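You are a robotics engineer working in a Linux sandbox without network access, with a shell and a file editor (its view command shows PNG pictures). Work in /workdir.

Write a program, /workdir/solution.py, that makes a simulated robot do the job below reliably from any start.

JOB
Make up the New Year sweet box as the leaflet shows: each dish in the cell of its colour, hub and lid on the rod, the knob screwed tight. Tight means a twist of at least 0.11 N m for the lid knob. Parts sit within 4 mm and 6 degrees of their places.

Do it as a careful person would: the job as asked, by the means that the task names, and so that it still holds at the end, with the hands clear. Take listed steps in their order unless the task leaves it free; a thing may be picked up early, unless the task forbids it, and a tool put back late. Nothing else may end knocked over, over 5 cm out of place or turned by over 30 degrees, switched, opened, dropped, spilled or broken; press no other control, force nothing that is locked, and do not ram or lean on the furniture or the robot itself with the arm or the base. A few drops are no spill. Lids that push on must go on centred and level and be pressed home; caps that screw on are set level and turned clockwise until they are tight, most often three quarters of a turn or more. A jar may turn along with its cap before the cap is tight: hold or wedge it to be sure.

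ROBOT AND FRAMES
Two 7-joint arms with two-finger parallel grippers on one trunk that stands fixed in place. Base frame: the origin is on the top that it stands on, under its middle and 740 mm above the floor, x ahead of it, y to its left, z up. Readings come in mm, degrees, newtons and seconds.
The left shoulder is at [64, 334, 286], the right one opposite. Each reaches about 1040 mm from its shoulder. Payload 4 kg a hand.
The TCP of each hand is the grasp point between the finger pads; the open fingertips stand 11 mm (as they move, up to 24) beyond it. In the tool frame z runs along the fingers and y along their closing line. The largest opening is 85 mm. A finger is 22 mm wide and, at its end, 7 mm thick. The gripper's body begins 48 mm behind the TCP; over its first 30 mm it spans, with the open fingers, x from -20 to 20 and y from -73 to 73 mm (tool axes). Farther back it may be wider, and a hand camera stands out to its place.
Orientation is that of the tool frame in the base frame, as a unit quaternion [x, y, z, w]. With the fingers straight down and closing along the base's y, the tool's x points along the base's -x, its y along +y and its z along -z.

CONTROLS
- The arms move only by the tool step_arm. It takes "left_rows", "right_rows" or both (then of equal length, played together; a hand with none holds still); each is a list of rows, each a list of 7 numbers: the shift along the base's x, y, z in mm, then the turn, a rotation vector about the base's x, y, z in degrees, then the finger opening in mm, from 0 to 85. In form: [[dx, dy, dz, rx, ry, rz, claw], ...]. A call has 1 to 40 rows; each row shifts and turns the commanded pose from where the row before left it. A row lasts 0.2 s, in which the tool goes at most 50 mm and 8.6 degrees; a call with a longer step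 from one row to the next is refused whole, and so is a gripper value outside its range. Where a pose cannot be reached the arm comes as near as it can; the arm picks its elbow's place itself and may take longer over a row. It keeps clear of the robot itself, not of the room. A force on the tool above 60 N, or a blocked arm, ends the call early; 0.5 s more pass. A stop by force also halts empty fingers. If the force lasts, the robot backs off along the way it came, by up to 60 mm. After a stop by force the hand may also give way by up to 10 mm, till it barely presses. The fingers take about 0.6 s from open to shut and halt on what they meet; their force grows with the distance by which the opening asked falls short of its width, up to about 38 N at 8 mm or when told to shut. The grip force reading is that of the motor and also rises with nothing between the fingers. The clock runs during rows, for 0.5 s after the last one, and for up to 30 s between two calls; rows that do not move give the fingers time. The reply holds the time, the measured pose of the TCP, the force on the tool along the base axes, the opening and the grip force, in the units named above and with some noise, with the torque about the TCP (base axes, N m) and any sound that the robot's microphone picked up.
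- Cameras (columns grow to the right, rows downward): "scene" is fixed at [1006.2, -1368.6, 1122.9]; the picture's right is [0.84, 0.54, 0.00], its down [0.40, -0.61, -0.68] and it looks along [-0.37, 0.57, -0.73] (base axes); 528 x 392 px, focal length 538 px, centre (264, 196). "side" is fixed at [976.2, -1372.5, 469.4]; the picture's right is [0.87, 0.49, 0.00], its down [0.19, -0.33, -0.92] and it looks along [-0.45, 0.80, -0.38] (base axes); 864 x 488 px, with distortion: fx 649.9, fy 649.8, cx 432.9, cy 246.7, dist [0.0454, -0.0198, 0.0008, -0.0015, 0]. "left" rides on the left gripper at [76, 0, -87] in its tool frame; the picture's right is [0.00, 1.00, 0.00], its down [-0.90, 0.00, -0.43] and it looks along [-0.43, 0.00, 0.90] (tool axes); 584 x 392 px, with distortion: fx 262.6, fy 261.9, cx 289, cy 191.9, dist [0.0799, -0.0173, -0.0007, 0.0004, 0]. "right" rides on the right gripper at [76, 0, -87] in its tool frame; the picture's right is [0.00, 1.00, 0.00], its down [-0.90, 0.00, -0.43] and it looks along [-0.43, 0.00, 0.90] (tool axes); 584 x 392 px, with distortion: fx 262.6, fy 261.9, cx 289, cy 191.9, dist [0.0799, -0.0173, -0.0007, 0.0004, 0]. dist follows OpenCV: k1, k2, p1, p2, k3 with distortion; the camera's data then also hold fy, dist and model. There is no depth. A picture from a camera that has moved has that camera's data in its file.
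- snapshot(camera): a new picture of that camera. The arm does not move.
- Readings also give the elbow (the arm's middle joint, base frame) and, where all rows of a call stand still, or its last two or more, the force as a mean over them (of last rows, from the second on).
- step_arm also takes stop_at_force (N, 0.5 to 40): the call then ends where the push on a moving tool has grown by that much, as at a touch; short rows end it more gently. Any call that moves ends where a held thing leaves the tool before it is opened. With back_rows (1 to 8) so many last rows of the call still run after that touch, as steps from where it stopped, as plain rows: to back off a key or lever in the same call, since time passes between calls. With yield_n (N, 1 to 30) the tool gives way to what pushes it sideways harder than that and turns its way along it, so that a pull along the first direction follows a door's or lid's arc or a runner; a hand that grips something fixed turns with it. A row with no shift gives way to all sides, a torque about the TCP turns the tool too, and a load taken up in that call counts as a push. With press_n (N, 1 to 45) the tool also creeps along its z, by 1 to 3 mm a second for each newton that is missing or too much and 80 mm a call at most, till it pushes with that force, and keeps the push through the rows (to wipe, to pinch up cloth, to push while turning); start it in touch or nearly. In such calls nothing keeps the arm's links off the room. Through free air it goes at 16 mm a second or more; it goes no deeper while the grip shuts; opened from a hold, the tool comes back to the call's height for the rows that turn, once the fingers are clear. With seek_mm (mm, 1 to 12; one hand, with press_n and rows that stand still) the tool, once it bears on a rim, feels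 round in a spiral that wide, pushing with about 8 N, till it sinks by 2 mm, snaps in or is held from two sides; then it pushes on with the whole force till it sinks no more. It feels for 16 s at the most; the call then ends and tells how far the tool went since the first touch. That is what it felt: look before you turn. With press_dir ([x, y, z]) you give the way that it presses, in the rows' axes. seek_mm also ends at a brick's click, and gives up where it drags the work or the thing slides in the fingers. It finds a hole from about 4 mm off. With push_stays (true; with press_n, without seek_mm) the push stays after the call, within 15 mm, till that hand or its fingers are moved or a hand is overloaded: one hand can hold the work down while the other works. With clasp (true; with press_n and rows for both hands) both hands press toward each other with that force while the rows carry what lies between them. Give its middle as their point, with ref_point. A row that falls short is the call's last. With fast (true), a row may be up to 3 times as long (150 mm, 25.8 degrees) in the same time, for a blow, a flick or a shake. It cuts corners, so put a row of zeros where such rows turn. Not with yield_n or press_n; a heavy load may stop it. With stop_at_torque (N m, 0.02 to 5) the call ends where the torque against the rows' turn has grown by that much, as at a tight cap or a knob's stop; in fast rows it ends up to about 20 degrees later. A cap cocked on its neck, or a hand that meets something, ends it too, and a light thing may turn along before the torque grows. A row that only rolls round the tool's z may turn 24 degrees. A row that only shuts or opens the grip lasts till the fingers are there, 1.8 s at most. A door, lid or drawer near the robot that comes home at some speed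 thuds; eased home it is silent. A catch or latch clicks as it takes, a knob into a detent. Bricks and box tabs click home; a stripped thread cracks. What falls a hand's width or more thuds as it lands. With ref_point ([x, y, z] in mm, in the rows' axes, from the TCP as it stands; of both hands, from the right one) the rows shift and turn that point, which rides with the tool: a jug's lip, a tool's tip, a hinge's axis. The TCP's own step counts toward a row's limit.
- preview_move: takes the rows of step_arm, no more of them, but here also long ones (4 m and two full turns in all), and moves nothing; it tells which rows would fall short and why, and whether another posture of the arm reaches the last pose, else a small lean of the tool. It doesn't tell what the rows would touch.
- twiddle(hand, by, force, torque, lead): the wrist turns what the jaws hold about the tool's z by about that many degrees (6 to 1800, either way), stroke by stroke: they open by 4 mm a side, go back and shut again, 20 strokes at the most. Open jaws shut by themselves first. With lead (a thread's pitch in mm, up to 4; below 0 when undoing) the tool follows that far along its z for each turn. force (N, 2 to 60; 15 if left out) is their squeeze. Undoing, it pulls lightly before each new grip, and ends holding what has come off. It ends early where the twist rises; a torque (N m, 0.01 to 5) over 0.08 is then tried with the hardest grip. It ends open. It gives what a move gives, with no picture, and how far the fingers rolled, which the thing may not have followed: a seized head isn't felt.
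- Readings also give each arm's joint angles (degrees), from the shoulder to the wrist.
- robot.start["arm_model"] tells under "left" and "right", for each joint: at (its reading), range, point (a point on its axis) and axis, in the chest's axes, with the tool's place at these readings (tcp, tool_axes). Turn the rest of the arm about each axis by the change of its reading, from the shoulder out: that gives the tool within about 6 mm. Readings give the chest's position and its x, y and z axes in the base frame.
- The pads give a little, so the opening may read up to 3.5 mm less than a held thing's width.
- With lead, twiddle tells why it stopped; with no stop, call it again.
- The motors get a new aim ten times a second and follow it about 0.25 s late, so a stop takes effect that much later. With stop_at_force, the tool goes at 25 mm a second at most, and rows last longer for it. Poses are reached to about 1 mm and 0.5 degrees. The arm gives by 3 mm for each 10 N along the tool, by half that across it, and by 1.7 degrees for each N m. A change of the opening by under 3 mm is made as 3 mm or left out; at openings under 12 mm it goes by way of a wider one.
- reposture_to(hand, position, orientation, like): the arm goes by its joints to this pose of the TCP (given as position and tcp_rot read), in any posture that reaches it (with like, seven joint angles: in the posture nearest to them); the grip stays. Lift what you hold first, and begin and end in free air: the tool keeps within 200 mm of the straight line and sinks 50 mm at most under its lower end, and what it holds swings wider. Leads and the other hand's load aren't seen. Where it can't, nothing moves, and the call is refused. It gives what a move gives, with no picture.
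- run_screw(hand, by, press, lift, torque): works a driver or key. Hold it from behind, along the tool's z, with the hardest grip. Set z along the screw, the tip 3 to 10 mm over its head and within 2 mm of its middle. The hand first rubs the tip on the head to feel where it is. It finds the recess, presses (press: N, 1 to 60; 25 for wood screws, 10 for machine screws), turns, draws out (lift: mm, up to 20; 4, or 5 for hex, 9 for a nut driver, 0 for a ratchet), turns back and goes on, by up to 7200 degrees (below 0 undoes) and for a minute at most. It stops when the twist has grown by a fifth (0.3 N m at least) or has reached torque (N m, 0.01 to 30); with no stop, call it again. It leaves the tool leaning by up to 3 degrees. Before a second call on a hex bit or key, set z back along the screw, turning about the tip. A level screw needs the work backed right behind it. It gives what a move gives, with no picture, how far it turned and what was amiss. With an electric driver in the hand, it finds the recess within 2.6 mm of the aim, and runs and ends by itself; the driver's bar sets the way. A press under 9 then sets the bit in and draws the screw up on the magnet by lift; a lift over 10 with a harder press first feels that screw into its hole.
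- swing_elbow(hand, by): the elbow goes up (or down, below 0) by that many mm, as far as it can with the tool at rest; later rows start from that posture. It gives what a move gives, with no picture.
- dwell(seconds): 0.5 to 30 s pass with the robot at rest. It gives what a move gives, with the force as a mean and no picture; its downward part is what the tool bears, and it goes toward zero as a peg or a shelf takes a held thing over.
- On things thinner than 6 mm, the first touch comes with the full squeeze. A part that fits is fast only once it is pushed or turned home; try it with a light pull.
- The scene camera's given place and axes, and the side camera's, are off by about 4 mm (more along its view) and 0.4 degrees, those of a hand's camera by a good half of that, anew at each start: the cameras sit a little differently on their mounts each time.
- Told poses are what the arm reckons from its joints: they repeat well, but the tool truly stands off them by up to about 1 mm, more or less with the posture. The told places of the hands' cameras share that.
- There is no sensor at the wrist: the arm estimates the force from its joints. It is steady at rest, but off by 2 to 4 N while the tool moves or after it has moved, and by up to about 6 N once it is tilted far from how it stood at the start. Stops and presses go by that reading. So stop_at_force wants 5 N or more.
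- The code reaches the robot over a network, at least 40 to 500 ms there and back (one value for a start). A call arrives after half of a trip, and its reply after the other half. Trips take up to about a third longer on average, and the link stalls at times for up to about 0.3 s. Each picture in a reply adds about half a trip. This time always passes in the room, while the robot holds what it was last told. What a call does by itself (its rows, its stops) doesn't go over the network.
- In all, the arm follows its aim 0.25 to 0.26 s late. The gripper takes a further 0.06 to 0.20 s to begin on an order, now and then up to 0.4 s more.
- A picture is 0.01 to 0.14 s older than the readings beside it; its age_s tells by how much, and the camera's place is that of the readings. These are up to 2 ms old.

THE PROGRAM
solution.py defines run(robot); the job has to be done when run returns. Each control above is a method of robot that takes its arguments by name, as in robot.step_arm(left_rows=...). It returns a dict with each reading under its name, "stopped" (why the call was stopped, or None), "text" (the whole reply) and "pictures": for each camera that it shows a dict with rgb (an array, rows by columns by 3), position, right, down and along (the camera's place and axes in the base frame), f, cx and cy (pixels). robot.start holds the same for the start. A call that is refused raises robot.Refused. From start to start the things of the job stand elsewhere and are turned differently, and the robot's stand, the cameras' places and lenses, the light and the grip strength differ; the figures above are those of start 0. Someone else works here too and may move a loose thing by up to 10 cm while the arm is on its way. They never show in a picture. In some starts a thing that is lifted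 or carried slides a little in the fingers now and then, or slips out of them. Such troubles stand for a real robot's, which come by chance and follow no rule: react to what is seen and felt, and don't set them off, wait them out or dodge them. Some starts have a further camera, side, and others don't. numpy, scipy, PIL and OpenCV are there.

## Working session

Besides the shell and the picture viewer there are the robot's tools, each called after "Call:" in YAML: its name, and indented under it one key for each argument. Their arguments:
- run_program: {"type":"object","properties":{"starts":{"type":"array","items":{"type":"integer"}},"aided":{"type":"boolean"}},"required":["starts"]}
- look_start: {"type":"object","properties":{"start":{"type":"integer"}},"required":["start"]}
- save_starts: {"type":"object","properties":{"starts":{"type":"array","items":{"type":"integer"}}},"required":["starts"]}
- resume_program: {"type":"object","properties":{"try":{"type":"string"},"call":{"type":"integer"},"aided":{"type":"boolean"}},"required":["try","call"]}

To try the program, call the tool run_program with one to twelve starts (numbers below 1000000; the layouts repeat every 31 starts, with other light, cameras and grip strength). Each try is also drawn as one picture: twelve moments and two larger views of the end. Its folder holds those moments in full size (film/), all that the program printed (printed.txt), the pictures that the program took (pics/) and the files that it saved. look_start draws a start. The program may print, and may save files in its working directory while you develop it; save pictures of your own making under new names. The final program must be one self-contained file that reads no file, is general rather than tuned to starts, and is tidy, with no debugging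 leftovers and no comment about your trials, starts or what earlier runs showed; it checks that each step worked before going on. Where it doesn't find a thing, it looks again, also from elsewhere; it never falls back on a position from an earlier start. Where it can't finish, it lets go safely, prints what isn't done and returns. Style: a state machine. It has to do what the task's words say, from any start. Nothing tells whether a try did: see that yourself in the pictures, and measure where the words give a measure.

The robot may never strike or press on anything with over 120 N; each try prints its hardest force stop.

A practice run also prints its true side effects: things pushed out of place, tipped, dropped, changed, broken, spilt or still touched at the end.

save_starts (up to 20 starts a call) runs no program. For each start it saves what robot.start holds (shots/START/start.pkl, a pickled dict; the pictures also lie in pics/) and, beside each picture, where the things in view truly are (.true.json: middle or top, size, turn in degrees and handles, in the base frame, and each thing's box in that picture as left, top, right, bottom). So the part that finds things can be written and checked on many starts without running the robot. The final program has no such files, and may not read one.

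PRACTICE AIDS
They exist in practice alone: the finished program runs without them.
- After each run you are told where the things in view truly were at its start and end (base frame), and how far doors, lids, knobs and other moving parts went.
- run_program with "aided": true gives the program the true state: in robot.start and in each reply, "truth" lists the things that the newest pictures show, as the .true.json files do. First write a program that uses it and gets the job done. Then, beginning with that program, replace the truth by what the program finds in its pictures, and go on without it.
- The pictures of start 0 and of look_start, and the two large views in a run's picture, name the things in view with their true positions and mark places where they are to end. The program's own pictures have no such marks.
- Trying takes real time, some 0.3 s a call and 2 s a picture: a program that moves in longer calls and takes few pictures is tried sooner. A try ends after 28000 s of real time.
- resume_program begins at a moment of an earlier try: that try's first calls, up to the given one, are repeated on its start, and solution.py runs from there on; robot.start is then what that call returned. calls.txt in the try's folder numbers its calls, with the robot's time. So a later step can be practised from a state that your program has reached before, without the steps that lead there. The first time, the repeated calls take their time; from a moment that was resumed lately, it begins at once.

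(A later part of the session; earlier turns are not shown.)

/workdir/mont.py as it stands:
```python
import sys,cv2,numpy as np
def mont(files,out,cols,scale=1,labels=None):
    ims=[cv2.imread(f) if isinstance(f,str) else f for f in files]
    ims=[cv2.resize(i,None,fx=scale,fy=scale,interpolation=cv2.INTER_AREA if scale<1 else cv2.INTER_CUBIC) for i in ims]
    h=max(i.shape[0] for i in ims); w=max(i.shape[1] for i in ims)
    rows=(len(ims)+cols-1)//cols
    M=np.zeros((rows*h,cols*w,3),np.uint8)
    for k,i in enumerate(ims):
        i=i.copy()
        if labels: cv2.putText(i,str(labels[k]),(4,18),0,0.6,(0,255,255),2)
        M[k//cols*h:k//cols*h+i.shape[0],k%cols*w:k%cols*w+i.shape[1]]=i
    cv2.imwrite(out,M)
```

View /workdir/v/scene0.png

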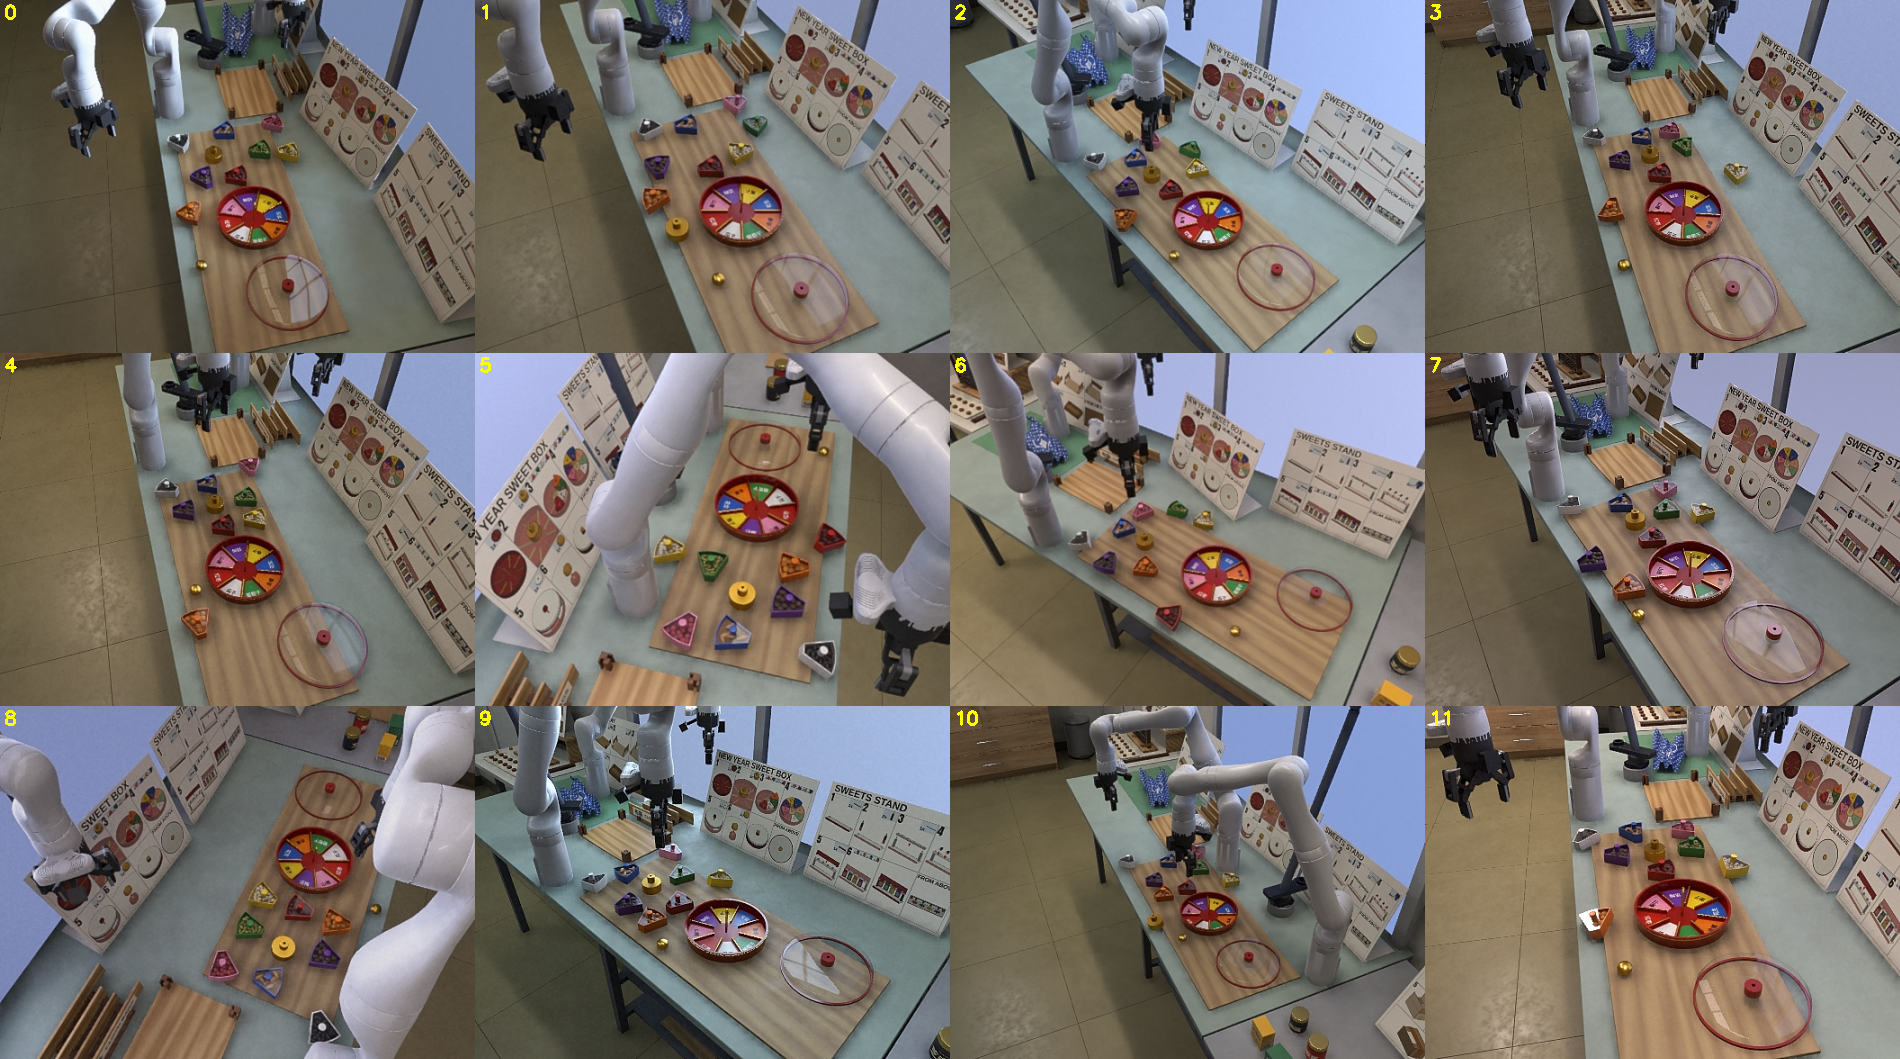

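View /workdir/v/side0.png

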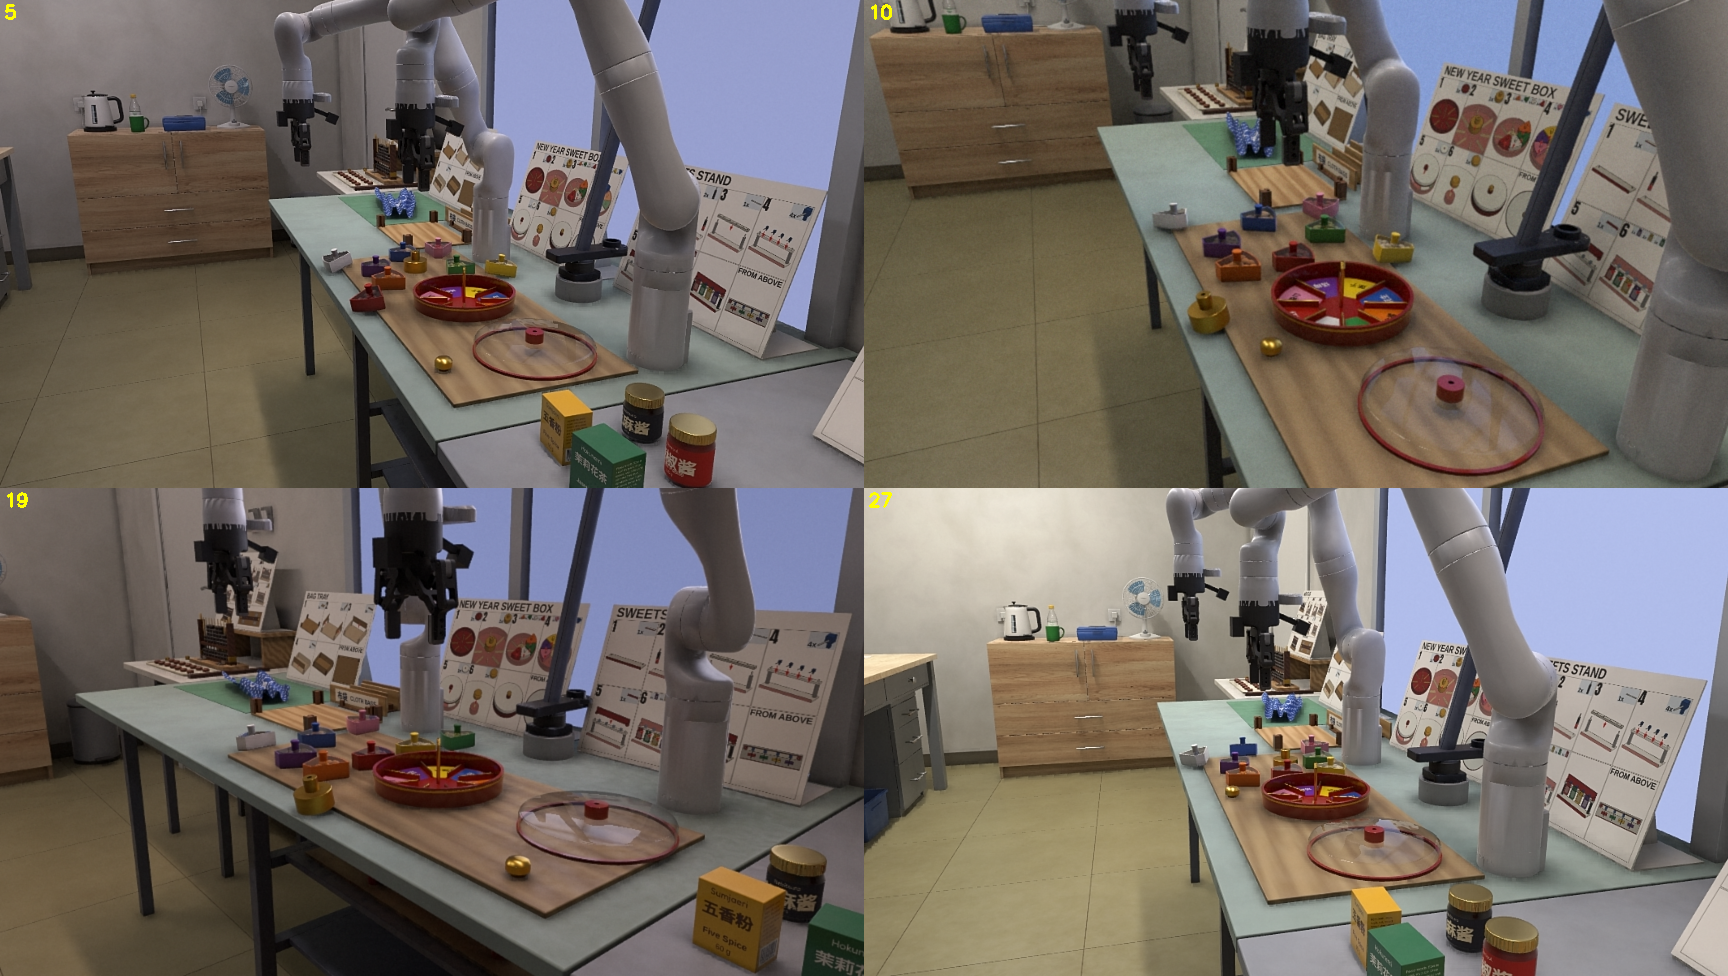

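```bash
cd /workdir; cat > dev.py <<'E'
import numpy as np, pickle, time
from scipy.spatial.transform import Rotation as Rot
def down(yaw):
    "tool down; yaw 0 = start pose (camera toward -x)"
    return Rot.from_euler('z',yaw,degrees=True)*Rot.from_quat([0,1,0,0])
class Dev:
    def __init__(s,robot):
        s.r=robot; s.last=robot.start; s.n=0; s.grip={'left':85,'right':85}
    def pose(s,h): return np.array(s.last[h+'_position'],float),Rot.from_quat(s.last[h+'_tcp_rot'])
    def go(s,h,p,R=None,grip=None,step=45,show=True,**kw):
        p0,R0=s.pose(h)
        if R is None: R=R0
        if grip is not None: s.grip[h]=grip
        d=np.array(p,float)-p0; w=(R*R0.inv()).as_rotvec(degrees=True)
        n=int(max(1,np.ceil(max(np.linalg.norm(d)/step,np.linalg.norm(w)/8))))
        rows=[list(d/n)+list(w/n)+[s.grip[h]]]*n
        for i in range(0,n,40):
            t=time.time()
            s.last=s.r.step_arm(**{h+'_rows':rows[i:i+40]},**kw)
        if show: s.show(h,'go')
        return s.last
    def show(s,h,tag):
        L=s.last
        print(tag,L['t'],L[h+'_position'],L[h+'_tcp_rot'],'F',L[h+'_contact_force'],'T',L[h+'_wrist_torque'],'gap',L[h+'_finger_gap'],L[h+'_finger_force'],'q',L[h+'_joint angles'],L['stopped'],list(L.get('pictures',{})))
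    def save(s,name,rep=None):
        pickle.dump(rep or s.last,open(name+'.pkl','wb'))
    def look(s,h,cam_pos,target,up_hint):
        "place camera at cam_pos looking at target; picture's down along -up_hint"
        a=np.array(target,float)-cam_pos; a/=np.linalg.norm(a)
        d=-np.array(up_hint,float); d-=a*(d@a); d/=np.linalg.norm(d); r=np.cross(d,a)
        Cw=np.c_[r,d,a]; Ct=np.c_[[0,1,0],[-.9023,0,-.4312],[-.4312,0,.9023]]
        R=Rot.from_matrix(Cw@Ct.T); p=np.array(cam_pos)-R.apply([76,0,-87])
        return s.go(h,p,R)
E
cat > solution.py <<'E'
import sys; sys.path.insert(0,'/workdir')
from dev import *
def run(robot):
    d=Dev(robot)
    h='right'
    d.go(h,[450,-500,280],down(0))
    print(d.last['text'])
    print(d.last.keys())
    r=robot.snapshot(camera='right'); print(r['text'],r.keys())
    # leaflet at (671,-157,145), yaw -40: normal toward (-.64,-.77)
    n=np.array([-.64,-.77,0.25]); c=np.array([655,-175,150.]); t=np.array([.77,-.64,0])
    d.look(h,c+n*270+[0,0,60],c+[0,0,-20],[0,0,1]); d.save('leaf0')
    d.look(h,c+n*170+t*90+[0,0,110],c+t*90+[0,0,40],[0,0,1]); d.save('leaf1')
    d.look(h,c+n*170-t*90+[0,0,110],c-t*90+[0,0,40],[0,0,1]); d.save('leaf2')
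    d.look(h,c+n*170-t*90+[0,0,30],c-t*90+[0,0,-80],[0,0,1]); d.save('leaf3')
    d.go(h,[520,-560,250],down(0))
    d.go(h,[577,-605,140],down(0)); d.save('tray0')
    d.go(h,[577,-605,110],down(0)); d.save('tray1')
    d.go(h,[446,-497,110],down(0)); 
    d.go(h,[446,-497,75],down(0)); d.save('dish0')
    d.go(h,[378,-427,80],down(0)); d.save('dish1')
    d.go(h,[378,-427,140],down(0)); 
    d.go(h,[452,-722,140],down(0)); 
    d.go(h,[452,-722,75],down(0)); d.save('hub')
    d.go(h,[596,-810,75],down(0)); 
    d.go(h,[596,-810,50],down(0)); d.save('knob')
    d.go(h,[596,-810,100],down(0)); 
    d.go(h,[776,-776,100],down(0)); d.save('lid')
    d.go(h,[776,-776,70],down(0)); d.save('lid1')
E
```

```text
(no output)
```

Call:
run_program:
  starts: [1]
  aided: true

```text
start 1: the program ran to its end; ended at 34 s after 20 calls; force stops 0; side effects: none; picture: runs/004_start1/film.png
truly, at the start (base frame, mm): red date dish middle [446.0, -497.0, 32.0], turned 43.0 degrees; melon seed dish middle [211.0, -422.0, 32.0], turned 83.0 degrees; green raisin dish middle [505.0, -261.0, 24.0], turned -122.0 degrees; kumquat dish middle [358.0, -653.0, 30.0], turned -149.0 degrees; peanut dish middle [308.0, -358.0, 32.0], turned 39.0 degrees; lotus seed dish middle [504.0, -405.0, 32.0], turned -143.0 degrees; dried plum dish middle [312.0, -550.0, 32.0], turned 124.0 degrees; haw candy dish middle [413.0, -192.0, 28.0], turned -118.0 degrees; centre hub middle [452.0, -722.0, 33.0], turned -162.0 degrees; sweet box lid middle [776.0, -776.0, 28.0], turned -45.0 degrees; lid knob middle [596.0, -810.0, 19.0], turned 58.0 degrees; end board middle [366.0, 83.0, 30.0], turned -45.0 degrees; back board middle [392.0, 109.0, 30.0], turned -45.0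 degrees; end board middle [341.0, 58.0, 30.0], turned -45.0 degrees; labelled board middle [315.0, 33.0, 30.0], turned -45.0 degrees; sweet box leaflet middle [671.0, -157.0, 145.0], turned -40.0 degrees
truly, at the end (base frame, mm): red date dish middle [446.0, -497.0, 32.0], turned 43.0 degrees; melon seed dish middle [211.0, -422.0, 32.0], turned 83.0 degrees; green raisin dish middle [505.0, -261.0, 24.0], turned -122.0 degrees; kumquat dish middle [358.0, -653.0, 30.0], turned -149.0 degrees; peanut dish middle [308.0, -358.0, 32.0], turned 39.0 degrees; lotus seed dish middle [504.0, -405.0, 32.0], turned -143.0 degrees; dried plum dish middle [312.0, -550.0, 32.0], turned 124.0 degrees; haw candy dish middle [413.0, -192.0, 28.0], turned -118.0 degrees; centre hub middle [452.0, -722.0, 33.0], turned -162.0 degrees; sweet box lid middle [776.0, -776.0, 28.0], turned -45.0 degrees; lid knob middle [596.0, -810.0, 19.0], turned 58.0 degrees; round sweet box middle [577.0, -605.0, 50.0], turned -45.0 degrees; sweet box board middle [552.0, -602.0, 4.0], turned -45.0 degrees; end board middle [366.0, 83.0, 30.0], turned -45.0 degrees; back board middle [392.0, 109.0, 30.0], turned -45.0 degrees; end board middle [341.0, 58.0, 30.0], turned -45.0 degrees
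.581, 0.573, 0.527, -0.237] F [-0.8, -7.8, 2.7] T [0.32, -0.12, 0.05] gap 85.0 0.1 q [-4.8, 56.4, 53.5, 109.8, -81.9, 117.4, -175.3] None []
go 13.0 [520.1, -561.1, 249.3] [-0.001, 1.0, 0.002, 0.0] F [-0.3, 1.1, -0.2] T [0.18, -0.05, 0.03] gap 85.0 0.0 q [2.7, 37.6, 54.4, 77.3, -30.4, 80.3, -128.9] None []
go 14.4 [577.6, -605.6, 140.5] [0.0, 1.0, -0.001, 0.001] F [-0.7, -0.3, -0.6] T [0.32, -0.16, 0.06] gap 85.0 0.0 q [-4.8, 52.3, 50.2, 70.4, -39.2, 74.1, -126.4] None []
go 15.4 [576.8, -604.6, 110.1] [0.0, 1.0, -0.001, 0.003] F [-0.2, -0.8, -0.8] T [0.34, 0.0, -0.08] gap 85.0 0.1 q [-4.8, 54.0, 49.0, 73.1, -40.6, 70.1, -125.1] None []
go 17.7 [446.0, -497.4, 109.7] [0.001, 1.0, -0.002, -0.003] F [1.3, -1.5, -0.2] T [0.4, 0.18, -0.04] gap 85.0 0.1 q [11.6, 38.1, 52.8, 108.9, -37.8, 52.5, -120.3] None []
go 19.4 [446.6, -495.4, 74.9] [0.001, 1.0, 0.003, 0.0] F [-0.6, -1.1, 0.6] T [0.37, -0.19, 0.09] gap 85.0 0.1 q [8.8, 41.2, 48.9, 110.9, -42.5, 48.0, -116.5] None []
go 20.9 [377.4, -427.8, 80.7] [0.001, 1.0, 0.0, 0.002] F [1.4, -1.2, -1.1] T [0.14, 0.07, -0.06] gap 85.0 0.1 q [19.8, 32.6, 51.3, 127.3, -42.3, 38.7, -118.2] None []
go 22.0 [378.1, -427.0, 139.5] [0.002, 1.0, -0.002, 0.0] F [1.1, -0.2, -1.0] T [0.17, 0.07, -0.1] gap 85.0 0.1 q [28.3, 25.9, 61.0, 123.1, -30.8, 47.9, -128.4] None []
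go 24.3 [451.9, -722.1, 139.3] [-0.003, 1.0, 0.001, -0.003] F [0.1, -0.3, -0.6] T [0.25, 0.16, -0.04] gap 85.0 0.0 q [-19.5, 48.7, 49.8, 78.3, -37.4, 70.2, -107.5] None []
go 25.5 [452.9, -721.8, 76.4] [0.002, 1.0, -0.001, 0.001] F [0.5, -0.2, -1.6] T [0.0, 0.08, -0.13] gap 85.0 0.1 q [-20.4, 53.1, 46.9, 82.2, -41.2, 62.5, -105.2] None []
go 27.6 [596.2, -809.3, 74.4] [-0.003, 1.0, 0.001, 0.001] F [-0.1, -0.7, -0.8] T [0.3, 0.04, 0.12] gap 85.0 0.1 q [-35.8, 75.5, 44.5, 19.6, -42.9, 90.3, -130.3] None []
go 28.7 [595.4, -810.4, 49.8] [0.002, 1.0, -0.001, -0.004] F [0.5, -1.7, 0.5] T [0.45, 0.14, 0.07] gap 85.0 0.1 q [-35.3, 77.0, 44.3, 21.0, -42.6, 87.9, -130.4] None []
go 30.6 [596.2, -809.5, 99.9] [0.002, 1.0, 0.001, 0.001] F [0.5, -0.9, -0.8] T [0.36, 0.02, -0.04] gap 85.0 0.0 q [-37.2, 74.9, 43.8, 15.0, -42.2, 94.1, -132.6] None []
go 32.3 [609.3, -806.4, 99.2] [0.002, 1.0, -0.001, 0.004] F [0.9, -0.7, 0.0] T [0.16, 0.15, 0.09] gap 85.0 0.0 q [-40.1, 79.0, 47.6, 2.2, -47.6, 99.1, -138.4] None []
go 34.0 [613.0, -804.7, 98.2] [-0.002, 1.0, -0.002, 0.006] F [0.8, -0.6, 0.8] T [0.16, 0.12, 0.12] gap 85.0 0.0 q [-40.0, 79.2, 47.5, 1.7, -47.6, 98.9, -138.6] None []
```

```bash
cd /workdir; ls runs/004_start1 runs/004_start1/pics; head -c 3500 runs/004_start1/printed.txt; cat runs/004_start1/calls.txt | head -5 | cut -c1-300
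```

```text
runs/004_start1:
calls.txt
dish0.pkl
dish1.pkl
film
film.png
hub.pkl
knob.pkl
leaf0.pkl
leaf1.pkl
leaf2.pkl
leaf3.pkl
lid.pkl
lid1.pkl
pics
printed.txt
solution.py
tray0.pkl
tray1.pkl

runs/004_start1/pics:
000_left.json
000_left.png
000_right.json
000_right.png
000_scene.json
000_scene.png
000_side.json
000_side.png
002_right.json
002_right.png
go 2.5 [450.5, -498.9, 279.4] [0.0, 1.0, -0.002, -0.002] F [-0.7, -1.7, -0.8] T [0.25, -0.1, 0.02] gap 85.0 0.1 q [-12.0, 17.6, 15.5, 90.9, -4.6, 72.2, -151.8] None []
t: 2.5
left_position: [459.6, -9.2, 358.9]
left_tcp_rot: [0.0, 1.0, 0.0, 0.0]
left_contact_force: [0.5, 0.1, -0.1]
left_wrist_torque: [-0.02, 0.09, 0.0]
left_finger_gap: 85.0
left_finger_force: 0.0
left_joint angles: [20.5, 35.6, -44.0, 55.7, 24.0, 96.4, 124.3]
left_elbow: [289.1, 252.0, 629.8]
right_position: [450.5, -498.9, 279.4]
right_tcp_rot: [0.0, 1.0, -0.002, -0.002]
right_contact_force: [-0.7, -1.7, -0.8]
right_wrist_torque: [0.25, -0.1, 0.02]
right_finger_gap: 85.0
right_finger_force: 0.1
right_joint angles: [-12.0, 17.6, 15.5, 90.9, -4.6, 72.2, -151.8]
right_elbow: [185.1, -362.0, 686.1]
right joints allow a turn about the tool's z of: [30.0, -360.0]
chest position: [0.0, -0.1, 285.8]
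chest axes: [[1.0, 0.0001, 0.0], [-0.0001, 1.0, 0.0], [0.0, 0.0, 1.0]]
dict_keys(['stopped', 'text', 't', 'left_position', 'left_tcp_rot', 'left_contact_force', 'left_wrist_torque', 'left_finger_gap', 'left_finger_force', 'left_joint angles', 'left_elbow', 'right_position', 'right_tcp_rot', 'right_contact_force', 'right_wrist_torque', 'right_finger_gap', 'right_finger_force', 'right_joint angles', 'right_elbow', "right joints allow a turn about the tool's z of", 'chest position', 'chest axes', 'truth', 'pictures'])
taken dict_keys(['stopped', 'text', 'taken', 'truth', 'pictures'])
go 6.4 [509.1, -373.2, 221.7] [0.533, 0.639, 0.503, -0.233] F [0.1, -6.5, 2.7] T [0.4, -0.15, -0.09] gap 85.0 0.0 q [-10.7, 53.8, 50.6, 97.9, -74.6, 117.3, -175.6] None []
go 7.4 [510.4, -372.6, 220.9] [0.532, 0.637, 0.507, -0.232] F [0.6, -6.2, 1.9] T [0.39, -0.1, 0.11] gap 85.0 0.0 q [-10.9, 54.0, 50.1, 98.1, -75.0, 117.3, -175.3] None []
go 8.3 [509.6, -362.3, 220.5] [0.542, 0.622, 0.515, -0.233] F [-0.2, -7.7, 0.9] T [0.6, -0.11, 0.19] gap 85.0 0.1 q [-9.5, 54.1, 51.1, 101.0, -76.5, 117.5, -175.3] None []
go 9.5 [509.3, -329.6, 201.9] [0.581, 0.573, 0.527, -0.237] F [-0.8, -7.8, 2.7] T [0.32, -0.12, 0.05] gap 85.0 0.1 q [-4.8, 56.4, 53.5, 109.8, -81.9, 117.4, -175.3] None []
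go 13.0 [520.1, -561.1, 249.3] [-0.001, 1.0, 0.002, 0.0] F [-0.3, 1.1, -0.2] T [0.18, -0.05, 0.03] gap 85.0 0.0 q [2.7, 37.6, 54.4, 77.3, -30.4, 80.3, -128.9] None []
go 14.4 [577.6, -605.6, 140.5] [0.0, 1.0, -0.001, 0.001] F [-0.7, -0.3, -0.6] T [0.32, -0.16, 0.06] gap 85.0 0.0 q [-4.8, 52.3, 50.2, 70.4, -39.2, 74.1, -126.4] None []
go 15.4 [576.8, -604.6, 110.1] [0.0, 1.0, -0.001, 0.003] F [-0.2, -0.8, -0.8] T [0.34, 0.0, -0.08] gap 85.0 0.1 q [-4.8, 54.0, 49.0, 73.1, -40.6, 70.1, -125.1] None []
go 17.7 [446.0, -497.4, 109.7] [0.001, 1.0, -0.002, -0.003] F [1.3, -1.5, -0.2] T [0.4, 0.18, -0.04] gap 85.0 0.1 q [11.6, 38.1, 52.8, 108.9, -37.8, 52.5, -120.3] None []
go 19.4 [446.6, -495.4, 74.9] [0.001, 1.0, 0.003, 0.0] F [-0.6, -1.1, 0.6] T [0.37, -0.19, 0.09] gap 85.0 0.1 q [8.8, 41.2, 48.9, 110.9, -42.5, 48.0, -116.5] None []
go 20.9 [377.4, -427.8, 80.7] [0.001, 1.0, 0.0, 0.002] F [1.4, -1.2, -1.1] T [0.14, 0.07, -0.06] gap 85.0 0.1 q [19.8, 32.6, 51.3, 127.3, -42.3, 38.7, -118.2] None []
go 22.0 [378.1, -427.0, 139.5] [0.002, 1.0, -0.002, 0.0] F [1.1, -0.2, -1.0] T [0.17, 0.07, -0.1] gap 85.0 0.1 q [28.3, 25.9, 61.0, 123.1, -30.8, 47.9, -128.4] None []
go 24.3 [451.9, -722.1, 139.3] [-0.003, 1.0, 0.001, -0.003] F [0.1, -0.3, -0.6] T [0.25, 0.16, -0.04] gap 85.0 0.0 q [-19.5, 48.7, 49.8, 78.3, -37.4, 70.2, -107.5] None []
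go 21 2.5 s step_arm
2 2.7 s snapshot
3 6.4 s step_arm
4 7.4 s step_arm
5 8.3 s step_arm
```

```bash
cd /workdir; cat >> dev.py <<'E'
    def snap(s,cam,name):
        r=s.r.snapshot(camera=cam); r=dict(s.last,**{k:r[k] for k in r if k in('pictures','truth')}); s.save(name,r); return r
E
cat > solution.py <<'E'
import sys; sys.path.insert(0,'/workdir')
from dev import *
def run(robot):
    d=Dev(robot)
    h='right'
    d.go(h,[450,-500,280],down(0))
    n=np.array([-.64,-.77,0.25]); c=np.array([655,-175,150.]); t=np.array([.77,-.64,0])
    d.go(h,[450,-450,280],down(50))
    d.look(h,c+n*290+[0,0,50],c+[0,0,20],[0,0,-1]); d.snap(h,'leaf0')
    d.look(h,c+n*190+t*90+[0,0,70],c+t*90+[0,0,60],[0,0,-1]); d.snap(h,'leaf1')
    d.look(h,c+n*190-t*90+[0,0,70],c-t*90+[0,0,60],[0,0,-1]); d.snap(h,'leaf2')
    d.look(h,c+n*200-t*90+[0,0,0],c-t*90+[0,0,-50],[0,0,-1]); d.snap(h,'leaf3')
    d.go(h,[500,-400,250],down(50))
    d.go(h,[520,-560,250],down(0))
    d.go(h,[577,-605,140],down(0)); d.snap(h,'tray0')
    d.go(h,[600,-605,100],down(0)); d.snap(h,'tray1')
    d.go(h,[600,-605,130],down(0));
    d.go(h,[446,-497,130],down(0)); 
    d.go(h,[446,-497,75],down(0)); d.snap(h,'dish0')
    d.go(h,[340,-358,80],down(0)); d.snap(h,'dish1')
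    d.go(h,[378,-427,140],down(0)); 
    d.go(h,[452,-722,140],down(0)); 
    d.go(h,[465,-722,75],down(0)); d.snap(h,'hub')
    d.go(h,[596,-810,75],down(0)); 
    d.go(h,[596,-810,40],down(0)); d.snap(h,'knob')
    d.go(h,[596,-810,120],down(0)); 
    R=Rot.from_euler('z',-32,degrees=True)*Rot.from_euler('y',-38,degrees=True)*down(0)
    d.go(h,np.array([776,-776,40])-R.apply([0,0,110]),R); d.snap(h,'lid')
    d.go(h,np.array([776,-776,40])-R.apply([0,0,40]),R); d.snap(h,'lid1')
E
```

```text
(no output)
```

Call:
run_program:
  starts: [1]

```text
start 1: the program ran to its end; ended at 47 s after 34 calls; force stops 0; side effects: none; picture: runs/005_start1/film.png
truly, at the start (base frame, mm): red date dish middle [446.0, -497.0, 32.0], turned 43.0 degrees; melon seed dish middle [211.0, -422.0, 32.0], turned 83.0 degrees; green raisin dish middle [505.0, -261.0, 24.0], turned -122.0 degrees; kumquat dish middle [358.0, -653.0, 30.0], turned -149.0 degrees; peanut dish middle [308.0, -358.0, 32.0], turned 39.0 degrees; lotus seed dish middle [504.0, -405.0, 32.0], turned -143.0 degrees; dried plum dish middle [312.0, -550.0, 32.0], turned 124.0 degrees; haw candy dish middle [413.0, -192.0, 28.0], turned -118.0 degrees; centre hub middle [452.0, -722.0, 33.0], turned -162.0 degrees; sweet box lid middle [776.0, -776.0, 28.0], turned -45.0 degrees; lid knob middle [596.0, -810.0, 19.0], turned 58.0 degrees; end board middle [366.0, 83.0, 30.0], turned -45.0 degrees; back board middle [392.0, 109.0, 30.0], turned -45.0 degrees; end board middle [341.0, 58.0, 30.0], turned -45.0 degrees; labelled board middle [315.0, 33.0, 30.0], turned -45.0 degrees; sweet box leaflet middle [671.0, -157.0, 145.0], turned -40.0 degrees
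truly, at the end (base frame, mm): red date dish middle [414.0, -441.0, 32.0], turned 45.0 degrees; melon seed dish middle [211.0, -422.0, 32.0], turned 83.0 degrees; green raisin dish middle [505.0, -261.0, 24.0], turned -122.0 degrees; kumquat dish middle [358.0, -653.0, 30.0], turned -149.0 degrees; peanut dish middle [308.0, -358.0, 32.0], turned 39.0 degrees; lotus seed dish middle [504.0, -405.0, 32.0], turned -143.0 degrees; dried plum dish middle [312.0, -550.0, 32.0], turned 124.0 degrees; haw candy dish middle [413.0, -192.0, 28.0], turned -118.0 degrees; centre hub middle [452.0, -722.0, 33.0], turned -162.0 degrees; sweet box lid middle [776.0, -776.0, 28.0], turned -45.0 degrees; lid knob middle [596.0, -810.0, 19.0], turned 58.0 degrees; round sweet box middle [577.0, -605.0, 50.0], turned -45.0 degrees; sweet box board middle [552.0, -602.0, 4.0], turned -45.0 degrees; sesame paste jar middle [979.0, -958.0, 33.0], turned -41.0 degrees; spice box middle [892.0, -1041.0, 35.0], turned -48.0 degrees; end board middle [366.0, 83.0, 30.0], turned -45.0 degrees
 [-0.001, 1.0, -0.001, 0.0] F [0.0, -0.1, -0.6] T [0.07, 0.03, 0.0] gap 85.0 0.0 q [-7.1, 32.2, 33.6, 77.3, -17.6, 75.6, -139.0] None []
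go 22.4 [577.6, -605.3, 139.7] [-0.001, 1.0, 0.0, -0.001] F [-0.1, -0.9, 0.6] T [0.38, -0.08, 0.07] gap 85.0 0.0 q [-13.1, 47.8, 30.6, 69.7, -23.8, 68.7, -136.0] None []
go 24.7 [599.7, -604.4, 100.1] [-0.001, 1.0, -0.001, 0.0] F [0.3, -1.6, -0.8] T [0.49, 0.22, 0.0] gap 85.0 0.1 q [-13.1, 52.6, 29.7, 67.3, -25.4, 66.2, -136.8] None []
go 26.1 [599.5, -606.3, 130.1] [0.003, 1.0, -0.002, 0.0] F [1.5, -0.4, -0.5] T [0.02, 0.05, 0.07] gap 85.0 0.1 q [-13.1, 50.8, 30.6, 65.3, -24.7, 69.9, -137.9] None []
go 28.6 [447.3, -496.8, 130.2] [-0.001, 1.0, 0.003, 0.0] F [0.6, -1.7, 0.5] T [0.36, 0.02, -0.03] gap 85.0 0.1 q [-1.7, 29.9, 31.3, 107.1, -20.5, 48.8, -136.5] None []
go 29.9 [445.0, -497.3, 74.5] [0.0, 1.0, -0.001, 0.001] F [0.5, -1.9, 0.3] T [0.38, 0.12, 0.01] gap 85.0 0.0 q [-4.1, 35.4, 28.2, 110.8, -25.3, 39.7, -132.4] None []
go 31.9 [340.3, -357.6, 80.9] [0.0, 1.0, -0.003, 0.004] F [2.7, -0.6, -0.3] T [0.26, 0.43, -0.02] gap 85.0 0.0 q [18.5, 22.8, 30.8, 135.8, -26.1, 26.3, -146.1] None []
go 34.3 [377.9, -426.6, 139.6] [-0.001, 1.0, 0.002, -0.004] F [-0.2, -1.3, -0.3] T [0.62, -0.11, 0.06] gap 85.0 0.1 q [10.6, 19.6, 35.4, 122.3, -16.5, 43.2, -144.5] None []
go 36.6 [452.3, -721.6, 140.2] [0.003, 1.0, 0.003, 0.001] F [0.2, -0.3, 0.6] T [0.17, -0.08, 0.03] gap 85.0 0.2 q [-27.2, 44.3, 33.4, 78.0, -25.3, 65.3, -116.7] None []
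go 37.8 [464.7, -722.0, 74.6] [-0.001, 1.0, -0.001, 0.0] F [0.3, -1.3, 0.0] T [0.24, 0.06, -0.04] gap 85.0 0.1 q [-27.3, 50.1, 31.5, 79.9, -28.2, 57.8, -115.3] None []
go 40.3 [595.4, -809.9, 74.7] [-0.001, 1.0, -0.001, 0.0] F [-1.5, 0.8, -0.1] T [0.18, -0.24, 0.06] gap 85.0 0.1 q [-37.5, 74.3, 30.4, 19.9, -29.1, 88.2, -132.5] None []
go 41.2 [598.7, -810.0, 44.2] [-0.001, 1.0, 0.0, 0.001] F [-0.8, -2.1, 1.5] T [0.51, -0.09, -0.09] gap 85.0 0.3 q [-37.2, 76.4, 30.0, 20.8, -29.2, 85.4, -132.4] None []
go 43.0 [593.8, -810.3, 116.6] [0.0, 1.0, 0.001, -0.001] F [0.7, 0.9, 0.1] T [-0.06, 0.1, -0.12] gap 85.0 0.1 q [-39.6, 74.5, 29.8, 10.7, -28.7, 96.3, -135.0] None []
go 45.3 [717.9, -740.2, 126.3] [0.263, 0.908, -0.088, 0.313] F [-1.6, 1.0, 2.3] T [0.02, 0.16, -0.03] gap 85.0 0.0 q [-19.6, 52.4, 24.4, 74.6, -48.3, 22.8, -144.1] None []
go 46.8 [755.3, -764.0, 71.4] [0.261, 0.91, -0.091, 0.31] F [-0.1, 0.7, 1.5] T [0.0, 0.15, -0.01] gap 85.0 0.1 q [-20.7, 62.5, 25.7, 63.2, -49.0, 24.5, -147.1] None []
```

```bash
cd /workdir; python3 -c "
from mont import *
import pickle
def L(n,rot=False):
    im=pickle.load(open(f'runs/005_start1/{n}.pkl','rb'))['pictures']['right']['rgb'][...,::-1]
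    return np.ascontiguousarray(im[::-1,::-1] if rot else im)
mont([L(f'leaf{i}',True) for i in range(4)],'v/leaf.png',2,1.6)
mont([L(n) for n in ('tray0','tray1','dish0','dish1')],'v/a.png',2,1.6)
mont([L(n) for n in ('hub','knob','lid','lid1')],'v/b.png',2,1.6)
"
```

```text
(no output)
```

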